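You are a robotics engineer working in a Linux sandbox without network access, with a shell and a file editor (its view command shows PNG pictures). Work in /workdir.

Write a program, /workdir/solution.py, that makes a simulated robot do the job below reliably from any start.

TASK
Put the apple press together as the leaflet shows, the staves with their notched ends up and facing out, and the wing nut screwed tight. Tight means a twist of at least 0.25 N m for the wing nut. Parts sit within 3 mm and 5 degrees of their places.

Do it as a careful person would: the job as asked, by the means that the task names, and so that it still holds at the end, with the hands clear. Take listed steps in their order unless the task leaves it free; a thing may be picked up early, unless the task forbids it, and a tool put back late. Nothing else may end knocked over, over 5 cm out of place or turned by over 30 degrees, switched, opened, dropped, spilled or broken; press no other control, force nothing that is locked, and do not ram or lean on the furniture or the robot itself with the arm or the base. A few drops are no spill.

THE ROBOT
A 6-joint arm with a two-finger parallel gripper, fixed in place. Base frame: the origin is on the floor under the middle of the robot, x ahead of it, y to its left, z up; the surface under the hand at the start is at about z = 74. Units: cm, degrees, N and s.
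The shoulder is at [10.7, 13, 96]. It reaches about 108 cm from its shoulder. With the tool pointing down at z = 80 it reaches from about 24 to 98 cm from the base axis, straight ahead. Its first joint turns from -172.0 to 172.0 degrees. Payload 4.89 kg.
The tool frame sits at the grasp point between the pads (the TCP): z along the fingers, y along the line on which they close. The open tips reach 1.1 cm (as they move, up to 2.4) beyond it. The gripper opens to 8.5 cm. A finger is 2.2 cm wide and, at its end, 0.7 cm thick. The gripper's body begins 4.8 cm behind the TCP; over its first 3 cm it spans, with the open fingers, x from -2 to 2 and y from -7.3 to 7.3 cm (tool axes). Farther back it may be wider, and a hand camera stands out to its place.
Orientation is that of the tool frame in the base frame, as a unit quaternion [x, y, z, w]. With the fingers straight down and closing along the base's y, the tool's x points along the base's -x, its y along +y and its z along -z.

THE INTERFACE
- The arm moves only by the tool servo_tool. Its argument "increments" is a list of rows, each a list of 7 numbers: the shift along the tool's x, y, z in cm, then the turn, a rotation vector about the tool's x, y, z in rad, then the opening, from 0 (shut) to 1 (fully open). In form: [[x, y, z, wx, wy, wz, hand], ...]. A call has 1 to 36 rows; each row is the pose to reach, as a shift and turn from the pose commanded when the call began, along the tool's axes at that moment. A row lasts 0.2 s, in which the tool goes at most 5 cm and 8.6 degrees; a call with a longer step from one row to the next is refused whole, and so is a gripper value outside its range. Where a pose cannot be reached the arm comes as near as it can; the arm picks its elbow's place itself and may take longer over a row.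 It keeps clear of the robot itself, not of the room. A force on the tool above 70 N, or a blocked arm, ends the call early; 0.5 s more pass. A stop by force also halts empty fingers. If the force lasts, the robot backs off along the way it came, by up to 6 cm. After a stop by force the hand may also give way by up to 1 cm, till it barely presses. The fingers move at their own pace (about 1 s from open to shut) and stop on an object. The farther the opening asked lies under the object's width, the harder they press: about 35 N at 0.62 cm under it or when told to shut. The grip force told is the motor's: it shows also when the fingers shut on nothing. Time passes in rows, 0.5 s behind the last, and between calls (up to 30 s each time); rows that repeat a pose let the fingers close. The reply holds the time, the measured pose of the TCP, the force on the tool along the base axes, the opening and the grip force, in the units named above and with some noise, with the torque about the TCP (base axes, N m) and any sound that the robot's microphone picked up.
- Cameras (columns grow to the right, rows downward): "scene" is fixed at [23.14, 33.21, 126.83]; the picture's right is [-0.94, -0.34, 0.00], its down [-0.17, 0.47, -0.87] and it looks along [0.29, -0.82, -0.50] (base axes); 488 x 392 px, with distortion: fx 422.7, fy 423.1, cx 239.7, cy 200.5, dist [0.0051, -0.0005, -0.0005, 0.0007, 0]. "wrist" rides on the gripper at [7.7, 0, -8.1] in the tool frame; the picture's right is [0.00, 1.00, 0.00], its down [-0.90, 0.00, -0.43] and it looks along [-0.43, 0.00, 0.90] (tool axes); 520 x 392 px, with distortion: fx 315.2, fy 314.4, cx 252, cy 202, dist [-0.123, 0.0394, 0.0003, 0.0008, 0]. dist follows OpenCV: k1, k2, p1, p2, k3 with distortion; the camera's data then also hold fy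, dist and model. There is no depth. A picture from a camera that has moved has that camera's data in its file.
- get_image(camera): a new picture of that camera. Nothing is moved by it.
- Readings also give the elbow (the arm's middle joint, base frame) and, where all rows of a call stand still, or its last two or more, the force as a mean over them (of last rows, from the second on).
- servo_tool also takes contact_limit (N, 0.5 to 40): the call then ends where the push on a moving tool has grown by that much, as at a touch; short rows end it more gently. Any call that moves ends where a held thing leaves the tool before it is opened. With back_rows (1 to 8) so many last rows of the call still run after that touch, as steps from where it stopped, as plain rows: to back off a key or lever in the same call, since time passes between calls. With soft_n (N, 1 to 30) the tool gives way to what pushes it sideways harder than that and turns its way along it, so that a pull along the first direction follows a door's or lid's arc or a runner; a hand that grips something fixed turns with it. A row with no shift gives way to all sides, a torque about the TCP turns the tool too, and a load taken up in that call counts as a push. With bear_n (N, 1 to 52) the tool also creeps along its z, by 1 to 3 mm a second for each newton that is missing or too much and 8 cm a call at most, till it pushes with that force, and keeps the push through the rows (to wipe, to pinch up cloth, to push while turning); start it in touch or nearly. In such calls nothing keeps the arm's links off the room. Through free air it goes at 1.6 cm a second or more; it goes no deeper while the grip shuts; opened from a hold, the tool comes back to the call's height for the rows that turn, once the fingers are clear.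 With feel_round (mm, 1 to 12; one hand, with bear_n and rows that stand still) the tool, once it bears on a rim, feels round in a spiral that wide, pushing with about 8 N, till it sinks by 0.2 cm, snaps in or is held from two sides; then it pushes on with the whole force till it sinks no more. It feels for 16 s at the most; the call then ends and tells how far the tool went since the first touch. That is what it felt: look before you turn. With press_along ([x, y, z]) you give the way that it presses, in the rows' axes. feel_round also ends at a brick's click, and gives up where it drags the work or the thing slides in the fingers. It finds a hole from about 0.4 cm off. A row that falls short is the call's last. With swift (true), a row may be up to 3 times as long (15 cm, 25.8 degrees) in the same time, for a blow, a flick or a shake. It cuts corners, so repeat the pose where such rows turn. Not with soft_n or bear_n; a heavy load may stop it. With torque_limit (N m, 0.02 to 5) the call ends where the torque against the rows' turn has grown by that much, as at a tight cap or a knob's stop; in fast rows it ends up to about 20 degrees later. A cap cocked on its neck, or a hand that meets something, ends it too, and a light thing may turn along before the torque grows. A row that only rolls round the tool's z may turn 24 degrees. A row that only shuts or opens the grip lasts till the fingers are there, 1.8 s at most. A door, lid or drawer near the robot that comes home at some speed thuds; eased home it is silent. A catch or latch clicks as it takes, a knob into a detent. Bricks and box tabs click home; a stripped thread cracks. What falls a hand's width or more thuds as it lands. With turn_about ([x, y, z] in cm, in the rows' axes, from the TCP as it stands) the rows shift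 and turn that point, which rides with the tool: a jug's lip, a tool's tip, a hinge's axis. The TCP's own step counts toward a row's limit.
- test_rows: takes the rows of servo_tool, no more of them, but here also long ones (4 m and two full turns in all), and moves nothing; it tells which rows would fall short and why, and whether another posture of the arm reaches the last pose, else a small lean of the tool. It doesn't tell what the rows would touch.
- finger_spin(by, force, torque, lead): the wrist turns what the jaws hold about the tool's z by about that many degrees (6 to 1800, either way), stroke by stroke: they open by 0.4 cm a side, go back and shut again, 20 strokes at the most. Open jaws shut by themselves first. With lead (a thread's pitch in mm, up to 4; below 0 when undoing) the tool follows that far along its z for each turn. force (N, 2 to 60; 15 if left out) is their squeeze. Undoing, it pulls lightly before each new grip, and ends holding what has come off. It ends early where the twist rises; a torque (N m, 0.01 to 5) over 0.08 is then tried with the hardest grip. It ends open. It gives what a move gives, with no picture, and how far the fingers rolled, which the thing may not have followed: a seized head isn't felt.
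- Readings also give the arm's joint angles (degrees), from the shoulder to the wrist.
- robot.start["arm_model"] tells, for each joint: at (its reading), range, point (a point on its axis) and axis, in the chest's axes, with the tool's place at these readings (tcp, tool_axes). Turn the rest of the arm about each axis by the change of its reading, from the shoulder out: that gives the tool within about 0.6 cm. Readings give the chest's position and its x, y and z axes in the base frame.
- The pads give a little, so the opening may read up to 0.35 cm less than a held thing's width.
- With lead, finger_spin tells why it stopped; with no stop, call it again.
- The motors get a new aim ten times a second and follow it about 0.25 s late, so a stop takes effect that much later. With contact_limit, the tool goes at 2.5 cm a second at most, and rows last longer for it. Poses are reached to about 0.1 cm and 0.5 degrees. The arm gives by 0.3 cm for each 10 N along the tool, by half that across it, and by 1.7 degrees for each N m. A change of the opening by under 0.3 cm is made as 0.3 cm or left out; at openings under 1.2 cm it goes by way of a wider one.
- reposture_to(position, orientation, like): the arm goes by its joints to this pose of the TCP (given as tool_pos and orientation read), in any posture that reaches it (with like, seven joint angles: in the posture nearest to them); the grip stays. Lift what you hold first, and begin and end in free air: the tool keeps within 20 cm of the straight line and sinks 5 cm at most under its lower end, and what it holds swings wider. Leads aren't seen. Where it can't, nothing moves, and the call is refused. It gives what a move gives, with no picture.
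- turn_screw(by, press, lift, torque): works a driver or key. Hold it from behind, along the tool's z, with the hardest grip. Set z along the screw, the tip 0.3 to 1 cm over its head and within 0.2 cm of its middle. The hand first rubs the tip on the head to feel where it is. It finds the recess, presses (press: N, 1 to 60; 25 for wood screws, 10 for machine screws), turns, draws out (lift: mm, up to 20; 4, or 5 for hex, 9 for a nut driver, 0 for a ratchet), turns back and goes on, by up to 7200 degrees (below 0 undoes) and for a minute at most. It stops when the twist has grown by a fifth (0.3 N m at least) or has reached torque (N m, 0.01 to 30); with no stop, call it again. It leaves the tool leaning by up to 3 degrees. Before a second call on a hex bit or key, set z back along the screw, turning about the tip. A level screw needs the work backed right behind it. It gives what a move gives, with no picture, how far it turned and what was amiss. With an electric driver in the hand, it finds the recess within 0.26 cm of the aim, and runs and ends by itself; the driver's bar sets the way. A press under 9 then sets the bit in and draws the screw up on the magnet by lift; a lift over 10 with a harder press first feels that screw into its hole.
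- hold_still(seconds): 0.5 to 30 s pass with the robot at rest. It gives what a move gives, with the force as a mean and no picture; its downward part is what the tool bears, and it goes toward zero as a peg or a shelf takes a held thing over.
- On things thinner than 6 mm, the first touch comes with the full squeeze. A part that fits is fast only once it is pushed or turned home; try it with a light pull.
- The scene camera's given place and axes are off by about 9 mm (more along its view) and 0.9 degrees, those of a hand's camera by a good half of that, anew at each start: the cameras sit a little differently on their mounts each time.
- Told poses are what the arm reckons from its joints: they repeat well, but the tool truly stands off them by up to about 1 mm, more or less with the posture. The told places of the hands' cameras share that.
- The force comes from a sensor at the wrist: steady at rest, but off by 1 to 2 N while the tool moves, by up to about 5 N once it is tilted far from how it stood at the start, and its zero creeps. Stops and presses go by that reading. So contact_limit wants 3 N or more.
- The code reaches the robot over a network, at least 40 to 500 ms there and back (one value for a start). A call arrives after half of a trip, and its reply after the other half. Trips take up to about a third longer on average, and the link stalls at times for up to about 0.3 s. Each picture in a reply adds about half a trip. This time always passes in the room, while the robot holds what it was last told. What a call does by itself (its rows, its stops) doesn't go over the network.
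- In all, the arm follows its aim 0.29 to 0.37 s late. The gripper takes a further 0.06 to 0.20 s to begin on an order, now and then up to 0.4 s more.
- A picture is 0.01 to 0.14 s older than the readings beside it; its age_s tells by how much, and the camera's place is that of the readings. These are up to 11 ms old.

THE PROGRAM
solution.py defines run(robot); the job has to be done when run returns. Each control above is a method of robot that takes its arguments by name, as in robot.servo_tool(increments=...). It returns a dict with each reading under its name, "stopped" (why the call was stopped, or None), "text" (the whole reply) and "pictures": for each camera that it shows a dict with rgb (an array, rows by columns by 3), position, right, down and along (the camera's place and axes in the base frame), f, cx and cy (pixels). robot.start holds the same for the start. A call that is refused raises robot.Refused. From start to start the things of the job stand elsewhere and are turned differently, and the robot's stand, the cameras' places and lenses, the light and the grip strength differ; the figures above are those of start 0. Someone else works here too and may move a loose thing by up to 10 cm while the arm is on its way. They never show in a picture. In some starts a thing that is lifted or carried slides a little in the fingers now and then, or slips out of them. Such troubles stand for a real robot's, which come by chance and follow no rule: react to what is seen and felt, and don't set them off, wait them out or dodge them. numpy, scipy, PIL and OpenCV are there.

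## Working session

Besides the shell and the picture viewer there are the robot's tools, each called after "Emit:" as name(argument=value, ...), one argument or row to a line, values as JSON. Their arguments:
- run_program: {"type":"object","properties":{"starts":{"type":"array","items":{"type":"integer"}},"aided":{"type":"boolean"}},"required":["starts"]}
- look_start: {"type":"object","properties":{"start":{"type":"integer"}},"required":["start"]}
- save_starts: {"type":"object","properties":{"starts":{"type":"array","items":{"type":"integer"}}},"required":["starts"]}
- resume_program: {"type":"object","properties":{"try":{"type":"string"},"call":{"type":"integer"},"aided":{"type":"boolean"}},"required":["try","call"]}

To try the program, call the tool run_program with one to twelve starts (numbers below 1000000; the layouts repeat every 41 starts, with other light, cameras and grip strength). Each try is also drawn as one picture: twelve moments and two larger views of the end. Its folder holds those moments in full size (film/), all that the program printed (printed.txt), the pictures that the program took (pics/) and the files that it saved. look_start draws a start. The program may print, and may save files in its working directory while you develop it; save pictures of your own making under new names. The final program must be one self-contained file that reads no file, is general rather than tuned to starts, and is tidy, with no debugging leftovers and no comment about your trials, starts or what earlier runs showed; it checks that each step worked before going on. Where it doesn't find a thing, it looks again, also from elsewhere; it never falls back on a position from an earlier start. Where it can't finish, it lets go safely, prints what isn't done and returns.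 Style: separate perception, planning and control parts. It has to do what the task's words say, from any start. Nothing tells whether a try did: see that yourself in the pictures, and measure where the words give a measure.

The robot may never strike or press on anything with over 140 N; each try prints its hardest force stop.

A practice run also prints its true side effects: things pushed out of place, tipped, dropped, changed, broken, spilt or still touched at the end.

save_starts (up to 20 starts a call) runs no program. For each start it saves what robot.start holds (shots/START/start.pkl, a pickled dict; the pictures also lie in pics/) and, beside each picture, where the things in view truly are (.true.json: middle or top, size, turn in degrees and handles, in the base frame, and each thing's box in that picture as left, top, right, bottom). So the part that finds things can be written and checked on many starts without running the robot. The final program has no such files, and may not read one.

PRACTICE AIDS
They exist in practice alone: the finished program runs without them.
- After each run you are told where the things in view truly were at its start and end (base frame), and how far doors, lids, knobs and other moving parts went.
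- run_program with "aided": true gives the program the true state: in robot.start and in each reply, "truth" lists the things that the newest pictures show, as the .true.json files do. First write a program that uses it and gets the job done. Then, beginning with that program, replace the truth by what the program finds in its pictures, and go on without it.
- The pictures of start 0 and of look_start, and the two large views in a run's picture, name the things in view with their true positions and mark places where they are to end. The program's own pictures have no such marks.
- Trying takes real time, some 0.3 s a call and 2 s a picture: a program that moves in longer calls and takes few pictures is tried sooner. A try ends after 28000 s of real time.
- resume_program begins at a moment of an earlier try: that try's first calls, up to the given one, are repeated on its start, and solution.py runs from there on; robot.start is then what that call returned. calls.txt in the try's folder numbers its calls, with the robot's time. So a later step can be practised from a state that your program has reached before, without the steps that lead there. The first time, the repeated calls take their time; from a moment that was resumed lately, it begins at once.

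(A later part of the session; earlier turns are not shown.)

```bash
cd /workdir; ls runs/071_start3003 runs/071_start3003/film; grep -n -i 'left the\|thud\|heard\|sound' runs/071_start3003/calls.txt | head -20; head -5 runs/071_start3003/calls.txt | cut -c1-300; sed -n 440,1110p solution.py
```

```text
runs/071_start3003:
calls.txt
film
film.png
pics
printed.txt
solution.py

runs/071_start3003/film:
00_0s.png
01_37s.png
02_118s.png
03_170s.png
04_242s.png
05_383s.png
06_531s.png
07_823s.png
08_971s.png
09_1138s.png
10_1412s.png
11_1630s.png
1 1.7 s servo_tool
2 1.8 s test_rows
3 5.2 s servo_tool
4 5.3 s get_image
5 5.4 s test_rows
# Hue is (G - B) / (R - B) and saturation (R - B) / R, with the table taken as grey.
# Each colour: the ranges of hue and of saturation that belong to it.
COLOURS = {
    "red": ((-0.15, 0.18), (0.30, 1.10)),
    "walnut": ((0.325, 0.44), (0.30, 0.64)),
    "oak": ((0.385, 0.535), (0.45, 0.90)),
    "beech": ((0.44, 0.60), (0.36, 0.68)),
    "pine": ((0.555, 0.70), (0.24, 0.52)),
    "brass": ((0.53, 1.10), (0.20, 1.10)),
    "floor": ((0.20, 0.335), (0.40, 0.80)),
}


def step(values, edge, width):
    return np.clip((values - edge) / width + 0.5, 0, 1)


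def sample(image, pixels):
    """The image's values at pixel positions (any leading shape), interpolated."""
    where = np.ascontiguousarray(pixels.reshape(-1, 2), np.float32)
    padded = np.zeros((-(-len(where) // 1024) * 1024 or 1024, 2), np.float32)
    padded[:len(where)] = where
    values = cv2.remap(image, padded.reshape(-1, 1024, 2), None, cv2.INTER_LINEAR, borderMode=cv2.BORDER_REPLICATE)
    return values.reshape(-1, *image.shape[2:])[:len(where)].reshape(*pixels.shape[:-1], *image.shape[2:])


def dark_spots(image):
    """Where the image has small round dark spots."""
    logarithm, found = np.log(image + 0.1), 0
    for size in (0.8, 2.0, 3.5):
        smooth = cv2.GaussianBlur(logarithm, (0, 0), size)
        xx, yy, xy = (cv2.Sobel(smooth, -1, a, b) / 4 for a, b in ((2, 0), (0, 2), (1, 1)))
        found = np.maximum(found, (size ** 2 + 1) * ((xx + yy) / 2 - 1.5 * np.hypot((xx - yy) / 2, xy)))
    return step(found, 0.04, 0.04)


class Eye:
    """What is known of the hand's camera: where it is told to sit, where it does, and what it takes for grey."""

    def __init__(self):
        self.told, self.mount, self.grey = CAMERA_MOUNT, CAMERA_MOUNT, None

    def learn_told(self, pictures):
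        """Takes the mount that the robot reckons with from the places told with some pictures."""
        offsets = [to_twist(inverse(picture.reading @ CAMERA_MOUNT) @ picture.told) for picture in pictures]
        self.told = self.mount = CAMERA_MOUNT @ from_twist(np.mean(offsets, 0))

    def balance(self, pictures):
        pixels = np.concatenate([picture.raw[:240:3, ::3].reshape(-1, 3) for picture in pictures]).astype(float) + 1
        pixels = pixels[(pixels.min(1) > 0.72 * pixels.max(1)) & (pixels.max(1) > 70) & (pixels.max(1) < 245)]
        tint = np.log(pixels / pixels[:, 1:2])
        middle = np.median(tint, 0)
        for reach in (0.06, 0.04, 0.03, 0.03):
            middle = np.median(tint[np.abs(tint - middle).max(1) < reach], 0)
        self.grey = np.exp(middle)


class Picture:
    """A picture of the hand's camera, with the reading of the tool's pose when it was taken and what it held."""

    def __init__(self, data, eye, reading, opening, load=None):
        self.eye, self.reading, self.opening, self.load = eye, reading, opening, load
        axes = np.array([data["right"], data["down"], data["along"]], float).T
        self.raw, self.told = np.asarray(data["rgb"]), frame(Rotation.from_matrix(axes).as_matrix(), data["position"])
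        self.focal = np.array([data["f"], data.get("fy", data["f"])], float)
        self.centre = np.array([data["cx"], data["cy"]], float)
        self.distortion = np.array(data.get("dist", np.zeros(5)), float)
        self.size = np.array(self.raw.shape[1::-1])

    @property
    def tool(self):
        """The tool's pose by the camera's told place, which is given more exactly than the reading."""
        return self.told @ inverse(self.eye.told)

    @property
    def camera(self):
        return self.tool @ self.eye.mount

    def lens(self, points):
        """Pixels of points given in the camera's axes; far off for those out of view."""
        depth = np.maximum(points[..., 2], 1e-3)
        x, y = np.clip(points[..., 0] / depth, -1.6, 1.6), np.clip(points[..., 1] / depth, -1.6, 1.6)
        k1, k2, p1, p2, k3 = self.distortion
        r = x * x + y * y
        bulge = 1 + r * (k1 + r * (k2 + r * k3))
        u = x * bulge + 2 * p1 * x * y + p2 * (r + 2 * x * x)
        v = y * bulge + p1 * (r + 2 * y * y) + 2 * p2 * x * y
        return np.stack([u, v], -1) * self.focal + self.centre

    def project(self, points):
        return self.lens(carry(inverse(self.camera), points))

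    def within(self, pixels, margin=2):
        return ((pixels > margin) & (pixels < self.size - 1 - margin)).all(-1)

    def shows(self, pixels):
        """Whether pixels lie in the picture, clear of the fingers and their load."""
        return self.within(pixels) & (sample(self.map("hand"), pixels) < 0.5)

    def paint(self, shape, pose, mask=None):
        """The mask of a shape whose pose is given in the base frame."""
        mask = np.zeros(self.size[::-1], np.float32) if mask is None else mask
        view = inverse(self.camera) @ pose
        for solid in shape.solids:
            points = carry(view, np.r_[solid.corners, spread(solid.starts, solid.ends, 1.5)[0]])
            points = points[points[:, 2] > 1]
            if len(points) > 2:
                hull = cv2.convexHull(np.round(self.lens(points) * 8).astype(np.int32))
                cv2.fillConvexPoly(mask, hull, 1.0, shift=3)
        return mask

    @functools.lru_cache(64)
    def map(self, name):
        return self.make_map(name).astype(np.float32)

    def make_map(self, name):
        """The picture in balanced colours ("rgb"), or for each pixel how well it fits the name, from 0 to 1."""
        if name in ("fingers", "hand"):
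            mask = self.paint(make_hand(round(min(self.opening, WIDEST), 1)), self.tool)
            if name == "hand" and self.load:
                self.paint(self.load.shape, self.tool @ self.load.pose, mask)
            return cv2.dilate(mask, np.ones((9, 9), np.uint8))
        if name == "rgb":
            rgb = self.raw / self.eye.grey
            level = rgb[:250:2, ::2].reshape(-1, 3)
            level = level[(np.ptp(level, axis=1) < 0.07 * level[:, 1]) & (level[:, 1] > 55), 1]
            return rgb / (np.median(level) if len(level) > 500 else 125.0)
        red, green, blue = cv2.split(cv2.GaussianBlur(self.map("rgb"), (0, 0), 0.7))
        saturation = (red - blue) / (red + 0.02)
        grey = 1 - step(np.abs(saturation), 0.2, 0.1)
        if name == "iron":
            ground = cv2.blur(cv2.morphologyEx(green, cv2.MORPH_CLOSE, np.ones((35, 35), np.uint8)), (15, 15))
            return grey * (1 - step(green / ground.clip(0.6, 1.1), 0.70, 0.2))
        if name == "spots":
            return dark_spots(green)
        if name == "steel":
            return grey * cv2.dilate(self.map("spots"), np.ones((5, 5), np.uint8))
        if name == "table":
            return (1 - step(np.abs(saturation), 0.06, 0.03)) * step(green, 0.55, 0.1)
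        if name == "paper":
            return step(saturation, 0.055, 0.03) * (1 - step(saturation, 0.2, 0.04)) * step(green, 1.05, 0.15)
        if name == "empty":
            return np.maximum(self.map("table"), cv2.erode(self.map("floor"), np.ones((3, 3), np.uint8)))
        (hue_low, hue_high), (low, high) = COLOURS[name]
        hue = (green - blue) / np.maximum(red - blue, 0.02)
        glare = step(self.raw[..., :2].min(2), 238.0, 12) * (name == "brass")
        return np.maximum(glare, step(hue, hue_low, 0.04) * (1 - step(hue, hue_high, 0.04))
                          * step(saturation, low, 0.08) * (1 - step(saturation, high, 0.08)) * step(red, 0.13, 0.06))


LONG_EDGE = 8  # the errors along one straight edge go together, so it is worth only so many points


class Edges:
    """The edges of a thing in one picture: where its shape puts them, and where they are seen."""

    def __init__(self, picture, thing, reach, others=(), held=False):
        self.picture, self.thing, self.held = picture, thing, held
        view = self.view()
        eye = inverse(view)[:3, 3]
        spacing = 3.0 * np.linalg.norm(eye - thing.shape.middle) / picture.focal[0]
        points, tangent, outward, kind = thing.shape.edges(eye, spacing)
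        pixels = picture.lens(carry(view, points))
        along = picture.lens(carry(view, points + 0.01 * unit(tangent))) - pixels
        keep = picture.within(pixels, 4) & (np.linalg.norm(along, axis=1) > 1e-3)
        along = along / np.maximum(np.linalg.norm(along, axis=1, keepdims=True), 1e-9)
        normal = along[:, ::-1] * [1, -1]
        out = picture.lens(carry(view, points + 0.01 * unit(outward))) - pixels
        normal *= np.where((normal * out).sum(1) < 0, -1, 1)[:, None]
        if not held:
            keep &= picture.shows(pixels)
        elif thing.shape is not PAD_MARKS:
            keep &= (sample(picture.map("fingers"), pixels) < 0.5) | (kind == CREASE)
        world = picture.camera @ view
        for other in others:
            if other is not thing and keep.any():
                relative = inverse(other.pose) @ world
                keep[keep] = ~other.shape.hides(carry(relative, eye), carry(relative, points[keep]), 0.05)
        self.points, self.normal, self.kind = points[keep], normal[keep], kind[keep, None]
        self.worth = np.minimum(1, LONG_EDGE * spacing / np.linalg.norm(tangent[keep], axis=1))
        self.seen, self.weight = self.search(pixels[keep], along[keep], reach)

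    def view(self):
        """The thing's pose in the camera's axes; a held thing's pose is in the tool's frame."""
        camera = self.picture.eye.mount if self.held else self.picture.camera
        return inverse(camera) @ self.thing.pose

    def search(self, pixels, along, reach):
        """Looks across each expected edge for a change of colour of the right kind."""
        if not len(pixels):
            return pixels, np.zeros(0)
        offsets = np.arange(-reach - 2, reach + 2.01, 0.5)
        lines = pixels[:, None] + offsets[:, None] * self.normal[:, None]
        picture, colour = self.picture, self.thing.shape.colour
        rgb = sum(sample(picture.map("rgb"), lines + side * along[:, None]) for side in (-0.7, 0.7)) / 2
        slope = (rgb[:, 2:] - rgb[:, :-2])[:, 3:-3]
        strength = np.linalg.norm(slope, axis=2)
        score = np.where(self.kind == CREASE, strength, np.maximum(-slope @ [0.7, 0.5, 0.3], 0))
        if (self.kind == OUTLINE).any():
            belongs = sample(picture.map(colour), lines)
            leaves = np.clip(belongs[:, :-8] - belongs[:, 8:], 0, 1)
            outline = strength * leaves
            if colour == "iron":
                outline = np.maximum(outline, slope.mean(2))
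            if colour == "brass" and self.held:
                outline = strength
            score = np.where(self.kind == OUTLINE, outline, score)
        strength = np.where(self.kind == SHADE, score, strength)
        peak = np.zeros(score.shape, bool)
        peak[:, 1:-1] = (strength[:, 1:-1] >= strength[:, :-2]) & (strength[:, 1:-1] > strength[:, 2:])
        offsets = offsets[4:-4]
        rank = np.sqrt(score) * peak * np.exp(-0.5 * (offsets / (0.8 * reach)) ** 2)
        best = np.clip(rank.argmax(1), 1, len(offsets) - 2)
        rows = np.arange(len(best))
        before, at, after = (strength[rows, best + k] for k in (-1, 0, 1))
        finer = np.clip(0.5 * (before - after) / np.minimum(before - 2 * at + after, -1e-6), -0.5, 0.5)
        weight = step(score[rows, best] * peak[rows, best], 0.06, 0.06)
        return pixels + (offsets[best] + 0.5 * finer)[:, None] * self.normal, weight

    def misfit(self):
        return ((self.picture.lens(carry(self.view(), self.points)) - self.seen) * self.normal).sum(1)

    def slopes(self):
        """How the misfit changes with a twist of the thing and with one of the camera."""
        view = self.view()
        inside = carry(view, self.points)
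        at = self.picture.lens(inside)
        slope = np.stack([((self.picture.lens(inside + 1e-3 * axis) - at) * self.normal).sum(1) / 1e-3
                          for axis in np.eye(3)], 1)
        local = slope @ view[:3, :3]
        return np.c_[local, np.cross(self.points, local)], -np.c_[slope, np.cross(inside, slope)]

    def agreement(self, tolerance=1.0):
        """The number of edge points that are seen where the shape puts them, and of all.

        Of a held thing the long edges count for less, for they look the same when it slides.
        """
        worth = self.worth if self.held else np.ones(len(self.points))
        return ((np.abs(self.misfit()) < tolerance) * self.weight) @ worth, worth.sum()


# How far a pose may be off in a fit: along three axes, and about them in radians.
STANDING = np.array([3.0, 3.0, 0.003, 0.0005, 0.0005, 0.5])
UNMOVED = np.array([0.15, 0.15, 0.003, 0.0005, 0.0005, 0.02])
ON_SPINDLE = np.array([0.1, 0.1, 0.003, 0.0005, 0.0005, 0.2])
ANY_WAY = np.array([2.0, 2.0, 2.0, 0.3, 0.3, 0.3])
MOUNT_PLAY = np.array([0.5, 0.5, 0.5, 0.012, 0.012, 0.012])
EDGE_NOISE = 1.0


def fit(thing, pictures, play=STANDING, reaches=(8, 4, 2.5, 2), others=(), held=False, pivot=None, calibrate=False):
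    """Moves the thing until its edges lie on those in the pictures.

    play is how far it may be off along and about the axes that its pose is given in (turning
    about pivot); with calibrate the camera's mount is found as well.  Returns the share of its
    edges that is then seen in place.
    """
    eye, prior = pictures[0].eye, thing.pose.copy()
    axes = np.kron(np.eye(4), prior[:3, :3])
    axes[6:, 6:] = np.eye(6)
    axes[:3, 3:6] = prior[:3, :3] @ np.cross(thing.shape.middle if pivot is None else pivot, np.eye(3))
    firmness = axes.T @ np.diag(1 / np.r_[play, MOUNT_PLAY if calibrate else np.full(6, 1e-6)] ** 2) @ axes
    for reach in reaches:
        found = [Edges(picture, thing, reach, others, held) for picture in pictures]
        found = [edges for edges in found if len(edges.points)]
        marks = [Edges(picture, Thing(PAD_MARKS, np.eye(4)), reach, held=True) for picture in pictures[:3 * calibrate]]
        for scale in (0.5 * reach, 0.35 * reach, 0.25 * reach):
            off = np.r_[to_twist(inverse(prior) @ thing.pose), to_twist(inverse(eye.told) @ eye.mount) * calibrate]
            normal, right = firmness, firmness @ off
            for edges in found + marks:
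                misfit, slopes = edges.misfit(), np.hstack(edges.slopes())
                slopes[:, :6] *= edges.thing is thing
                weight = edges.weight * edges.worth / (1 + (misfit / scale) ** 2) ** 2 / EDGE_NOISE ** 2
                normal = normal + slopes.T @ (slopes * weight[:, None])
                right = right + slopes.T @ (misfit * weight)
            change = -np.linalg.solve(normal, right)
            thing.pose = thing.pose @ from_twist(change[:6])
< truncated lines 305-411 >
... others) if showing else 0))
    return max(fits, key=lambda found: found[1], default=(None, 0))


def swung(part, pictures, others):
    """The pose in which the pictures show a part that is free to swing about the spindle."""
    starts = [part.pose @ turn("z", degrees) for degrees in range(0, 180, 12)]
    near, share = best_fit(part.shape, starts[:1], pictures, others, (6, 3, 2), ON_SPINDLE)
    far, better = best_fit(part.shape, starts[1:], pictures, others, (6, 3, 2), ON_SPINDLE)
    seen = part if max(share, better) < 0.4 else far if better > share + 0.04 else near
    return part.pose @ turn("z", heading_of(seen.pose) - heading_of(part.pose))


def room_at(points, things):
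    """The distance of each point from the nearest of the things; below zero inside one."""
    distances = [thing.shape.distance(carry(inverse(thing.pose), points)) for thing in things]
    return np.min(distances, 0) if things else np.full(points.shape[:-1], 99.0)


def overlaps(thing, others):
    inner = (thing.shape.corners + thing.shape.middle) / 2
    return room_at(carry(thing.pose, np.r_[inner, thing.shape.middle[None]]), others).min() < -0.1


Look = namedtuple("Look", "headings spins reaches")
ROUND, TWOFOLD, ALL_WAYS = (0,), range(0, 180, 10), range(0, 360, 10)
LOOKS = {
    LEAFLET: Look(range(0, 360, 6), (0, 180), (25, 15, 8, 4, 2)),
    HOLDER: Look(TWOFOLD, (0,), (8, 5, 3, 2)),
    FOLLOWER: Look(ROUND, (0,), (6, 3, 2)),
    BLOCK: Look(TWOFOLD, (0,), (6, 3, 2)),
    HOOP: Look(TWOFOLD, (0, -7, 7, -14, 14), (6, 4, 3, 2)),
    STRAINER: Look(ROUND, (0, 11, 22, 33), (5, 3, 2)),
    COLLAR: Look(ROUND, (0,), (6, 3, 2)),
    NUT: Look(ALL_WAYS, (0, 180), (6, 3, 2)),
    STAVE: Look(TWOFOLD, (0, -20, 20, 180, 160, 200), (6, 4, 3, 2)),
}


def usual_rest(shape):
    return resting(shape, turn("x", 90 * (shape is NUT)))


def find(shape, volume, pictures, others, number=1, least=0.4):
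    """Finds up to a number of things of one shape, at rest on the table, that are not among the others."""
    look, found, kept = LOOKS[shape], [], []
    for pose in volume.candidates(shape, usual_rest(shape), look.headings, 2 * number + 3):
        if not overlaps(Thing(shape, pose), others):
            poses = [spun(pose, shape, degrees) for degrees in look.spins]
            found.append(best_fit(shape, poses, pictures, others, look.reaches))
    for thing, share in sorted(found, key=lambda pair: -pair[1]):
        if share > least and len(kept) < number and not overlaps(thing, [*others, *kept]):
            kept.append(thing)
    return kept


def distance_to(mask):
    return cv2.distanceTransform(np.uint8(mask < 0.5), cv2.DIST_L2, 3)


def promise(picture, shape, others):
    """A map: 1 where the shape's colour shows and no known thing explains it, below 0 where the shape can't be.

    The strainer is as grey as the table, so its holes stand for its colour.
    """
    explained, covered = picture.map("hand").copy(), picture.map("hand").copy()
    for thing in others:
        mask = picture.paint(thing.shape, thing.pose)
        alike = thing.shape.colour in (shape.colour, "paper")
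        covered = np.maximum(covered, mask)
        explained = np.maximum(explained, mask if alike else mask * (picture.map(thing.shape.colour) > 0.3))
    colour = picture.map(shape.colour)
    if shape is STRAINER:
        colour = cv2.morphologyEx(colour, cv2.MORPH_CLOSE, np.ones((13, 13), np.uint8))
        telling = np.clip(1 - distance_to(picture.map("spots")) / 6, 0.2, 1)
    else:
        telling = cv2.dilate(explained, np.ones((5, 5), np.uint8)) == 0
    return cv2.blur(colour * telling, (3, 3)) - np.minimum(distance_to(np.maximum(colour, covered)) / 4, 2)


OTHER_RESTS = {
    STAVE: [turn("y", 90), turn("y", -90), turn("x", 90), turn("x", -90), turn("x", 180)],
    STRAINER: [turn("x", 180)],
    FOLLOWER: [FOLLOWER_ON_SIDE],
    BLOCK: [turn("x", 90), turn("y", 90)],
    NUT: [np.eye(4), turn("x", -90)],
}


def rests_near(thing):
    """The poses in which a thing would be at rest on the table, about where it is and pointing as it does."""
    poses = []
    for rest in [usual_rest(thing.shape), *(resting(thing.shape, tilt) for tilt in OTHER_RESTS.get(thing.shape, ()))]:
        axis = turn("y", -90 * (abs(rest[2, 2]) < 0.7))
        heading = heading_of(thing.pose @ axis) - heading_of(rest @ axis)
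        poses += [flat(*thing.middle[:2], heading + half, 0) @ rest for half in (0, 180)]
    return poses


class Hunt:
    """The search for one thing about a point, however it may lie."""

    def __init__(self, shape, pictures, others, point, clutter=()):
        self.shape, self.pictures, self.others, self.area = shape, pictures, others, (point[:2] - 32, point[:2] + 32)
        self.maps = {picture: promise(picture, shape, others) for picture in pictures}
        skin = np.concatenate([solid.skin(0.8) for solid in shape.solids])
        self.skin = np.random.default_rng(0).permutation(skin)[:80]
        self.volume = Volume(pictures, *self.area, np.arange(0.4, 24, 0.8), 0.8)
        self.cells = self.volume.points + self.volume.layers[:, None, None, None] * UP
        self.room = room_at(self.cells, [*others, *clutter])

    def worth(self, points):
        """How well sets of points cover the promise of the pictures and keep out of other things."""
        index = (points - self.cells[0, 0, 0])[..., [2, 0, 1]].reshape(-1, 3).T / self.volume.cell
        room = ndimage.map_coordinates(self.room, index, order=1, mode="nearest").reshape(points.shape[:-1])
        worth = 4 * (room + 0.35).clip(-1, 0)
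        for picture, values in self.maps.items():
            pixels = picture.project(points)
            worth += sample(values, pixels) * picture.within(pixels) / len(self.maps)
        return worth.mean(-1)

    def swarm(self):
        """Poses of any tilt that have much worth, found by trial from the cells where the promise is greatest."""
        random = np.random.default_rng(0)
        skin = (np.r_[SIEVE_HOLES, circle(1, HUB_TOP, 2)] if self.shape is STRAINER else self.skin) - self.shape.middle
        votes = self.volume.votes(self.maps.get) * (self.room > 0.2)
        seeds = self.cells[votes > max(1.2, 0.6 * votes.max())]
        if not len(seeds):
            return []

        def rated(turns, middles):
            points = skin @ turns.swapaxes(-1, -2) + middles[..., None, :]
            lift = np.clip(TABLE - points[..., 2].min(-1), 0, None)[..., None] * UP
            return self.worth(points + lift[..., None, :]), turns, middles + lift

        turns = Rotation.from_quat(random.normal(size=(8000, 4))).as_matrix()
        anchors = np.einsum("ijk,ik->ij", turns, random.choice(skin, len(turns)))
        worth, turns, middles = rated(turns, random.choice(seeds, len(turns)) - anchors)
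        best = np.argsort(-worth)[:40]
        turns, middles = turns[best], middles[best]
        for size in np.geomspace(1.0, 0.1, 24):
            steps = size * random.normal(size=(40, 24, 6)) * (np.arange(24) > 0)[:, None]
            nudges = Rotation.from_rotvec(0.3 * steps[..., 3:].reshape(-1, 3)).as_matrix().reshape(40, 24, 3, 3)
            tried = rated(nudges @ turns[:, None], middles[:, None] + 0.7 * steps[..., :3])
            worth, turns, middles = (values[np.arange(40), tried[0].argmax(1)] for values in tried)
        poses = []
        for k in np.argsort(-worth):
            pose = frame(turns[k], middles[k]) @ shift(*-self.shape.middle)
            if not any(gap(pose, other)[0] < 1.5 and gap(pose, other)[1] < 25 for other in poses):
                poses.append(pose)
        return poses[:5]

    def fits(self, poses, play):
        """The fits from these poses that the pictures bear out and that rest on something, with their marks."""
        found = []
        for pose in poses:
            thing, share = best_fit(self.shape, [pose], self.pictures, self.others, (6, 4, 3, 2), play)
            points = carry(thing.pose, 0.9 * self.skin + 0.1 * self.shape.middle)
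            worth, room = self.worth(points), np.minimum(room_at(points, self.others), points[:, 2] - TABLE)
            if share > 0.4 and worth > 0.08 and -0.7 < room.min() < 0.9:
                thing.play = play
                found.append((share + 0.2 * worth + 0.03 * thing.pose[2, 2] + 0.1 * (play is STANDING), thing))
        return sorted(found, key=lambda pair: -pair[0])

    def result(self, guesses=()):
        """The thing, or None if it is not there."""
        shape, look = self.shape, LOOKS[self.shape]
        usual = Volume(self.pictures, *self.area).candidates(shape, usual_rest(shape), look.headings, 12)
        usual = [pose for pose in usual if not overlaps(Thing(shape, pose), self.others)][:2]
        usual = [spun(pose, shape, degrees) for pose in usual for degrees in look.spins]
        tilted = [*guesses, *self.swarm()]
        flips = [turned_about_middle(shape, axis, angle) for axis, angle in zip("xxyz", (0, 180, 180, 180))]
        nudges = [turned_about_middle(shape, axis, angle) for axis in "xyz" for angle in (-30, -12, 12, 30)]
        free = self.fits(usual + [pose @ flip for pose in tilted for flip in flips], ANY_WAY)
        leads = [thing for _, thing in free[:1]] + [Thing(shape, pose) for pose in tilted[:2]]
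        rests = [(lead, pose) for lead in leads for pose in rests_near(lead)]
        lying = self.fits(usual + [pose for _, pose in rests], STANDING)
        if not lying or lying[0][0] < 1.05:
            stacked = [shift(*lead.middle - carry(pose, shape.middle)) @ pose for lead, pose in rests]
            free += self.fits(stacked, ANY_WAY)
            for changes in (nudges, flips, nudges) if free else ():
                best = max(free, key=lambda pair: pair[0])[1]
                free += self.fits([best.pose @ change for change in changes], ANY_WAY)
        thing = max(lying + free, key=lambda pair: pair[0], default=(0, None))[1]
        if thing and (thing.play is ANY_WAY or lean_of(thing.pose @ inverse(usual_rest(shape))) > 5):
            thing.askew = self.pictures
        return thing


FAST = np.array([0.08, 0.06, 0.08, 0.01, 0.01, 0.01])
SLACK = np.array([0.3, 0.06, 0.3, 0.01, 0.08, 0.01])


class Load(Thing):
    """A part between the fingers; its pose is in the tool's frame."""

    def __init__(self, shape, pose, width):
        super().__init__(shape, pose)
        self.width = width

    def turn_round(self, picture, others):
        """Turns a stave that is held by its head round, if that is what the picture shows; returns whether it is."""
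        other = self.pose @ shift(STAVE_HEAD) @ turn("z", 180) @ shift(-STAVE_HEAD)
        shares = [fit(Thing(STAVE, pose), [picture], FAST, (3, 2), others, held=True) for pose in (self.pose, other)]
        if shares[1] > max(shares[0] + 0.1, 0.35):
            self.pose = other
        return self.pose is other

    def follow(self, picture, others, doubt=1.0):
        """Follows the part if it has slid down or swung between the pads; returns the share of it that is seen.

        The fit is less exact than the pose known from the grasp, so a change has to be clear, by the doubt.
        """
        down = -picture.tool[2, :3] * [1, 0, 1]

        def sight(depth, angle, play, reaches):
            seen = Thing(self.shape, shift(*depth * down) @ turn("y", angle) @ self.pose)
            return fit(seen, [picture], play, reaches, others, held=True, pivot=inverse(self.pose)[:3, 3]), seen

        options = [(sight(0, 0, FAST, (3, 2))[0], self.pose)]
        for depth in np.arange(0.2, 1.7, 0.2):
            share, seen = sight(depth, 0, FAST, (4, 2))
            options.append((share - 0.05 * doubt, shift(*((seen.middle - self.middle) @ down) * down) @ self.pose))
        for depth, angle in itertools.product((0, 0.5), (0, -5, 5, -12, 12)):
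            share, seen = sight(depth, angle, SLACK, (6, 3, 2))
            options.append((share - 0.15 * doubt, seen.pose))
        share, pose = max(options, key=lambda option: option[0])
        self.pose = pose
        return share


def table_in(pictures):
    """The upright prism over the table's top."""
    volume = Volume(pictures, *AREA, layers=np.ones(1), cell=2.0)
    bare = volume.votes(lambda picture: cv2.blur(picture.map("table"), (5, 5)))[0] > 0.6
    patches = ndimage.label(ndimage.binary_opening(bare, np.ones((3, 3))))[0]
    top = volume.points[patches == np.bincount(patches[patches > 0], minlength=2).argmax()]
    return Solid(np.r_[top - 50 * UP, top + 50 * UP])


class Clutter:
    """Whatever else stands on the table or behind it: the space that no picture shows as empty or as a known thing."""

    def __init__(self, pictures, known, table):
        self.cell, heights = 2.0, np.arange(1.0, 40, 2.0)
        volume = Volume(pictures, *AREA, layers=heights, cell=self.cell)

        def unexplained(picture):
            mask = picture.map("empty").copy()
            for thing in known:
                picture.paint(thing.shape, thing.pose, mask)
            return 1 - cv2.dilate(cv2.blur(mask, (3, 3)), np.ones((7, 7), np.uint8))

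        empty = volume.votes(lambda picture: cv2.blur(picture.map("empty"), (7, 7))) > 0.8
        foot = (volume.votes(unexplained)[0] > 0.6) & ~empty[0]
        reach = np.linalg.norm(volume.points[..., :2], axis=2, keepdims=True).clip(1)
        nearer = volume.points * (1 - 12 * np.array([1, 1, 0]) / reach)
        foot &= (np.minimum(table.distance(volume.points), table.distance(nearer)) < -1) & (reach[..., 0] > ROBOT_FOOT)
        filled = ndimage.binary_opening(foot, np.ones((2, 2))) & ~np.logical_or.accumulate(empty, 0)
        filled[0, 0, 0] = True
        self.field = (ndimage.distance_transform_edt(~filled) - 1) * self.cell
        self.origin = np.array([TABLE + heights[0], *AREA[0]])

    def distance(self, points):
        index = (points[..., [2, 0, 1]] - self.origin) / self.cell
        above = np.maximum(index[..., 0] - len(self.field) + 1, 0) * self.cell
        found = ndimage.map_coordinates(self.field, index.reshape(-1, 3).T, order=1, mode="nearest")
        return found.reshape(above.shape) + above


# =============================================================================
# Planning: the arm's joints, room to move, grasps and routes
# =============================================================================

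SHOULDER = np.array([6.0, 0.0, 96.0])
UPPER_ARM, FOREARM, WRIST_SIDE, WRIST_DROP, HAND_LENGTH = 42.5, 39.22, 13.39, 10.0, 24.2
JOINT_LOW = np.array([-113.0, -85.0, 5.0, -55.0, 22.0, -172.0])
JOINT_HIGH = np.array([150.0, 105.0, 158.0, 255.0, 158.0, 172.0])
# For some swings of the first joint, the least lift of the second that keeps the arm off the robot's mast.
MAST_SWINGS = (-113, -110, -107, -104, -85, -10, 10, 20, 40, 75, 120, 150)
MAST_LIFTS = (37, 28, 0, -26, -70, -70, -39, -35, -16, -13.5, 2.5, 20)
FAR = 4.0
STAND_OFF = 9.0
BACKS = np.array([shift(z=-back) for back in (0, 2, 4.5, STAND_OFF)])


def swing_axes(swing):
    zero = np.zeros_like(swing)
```

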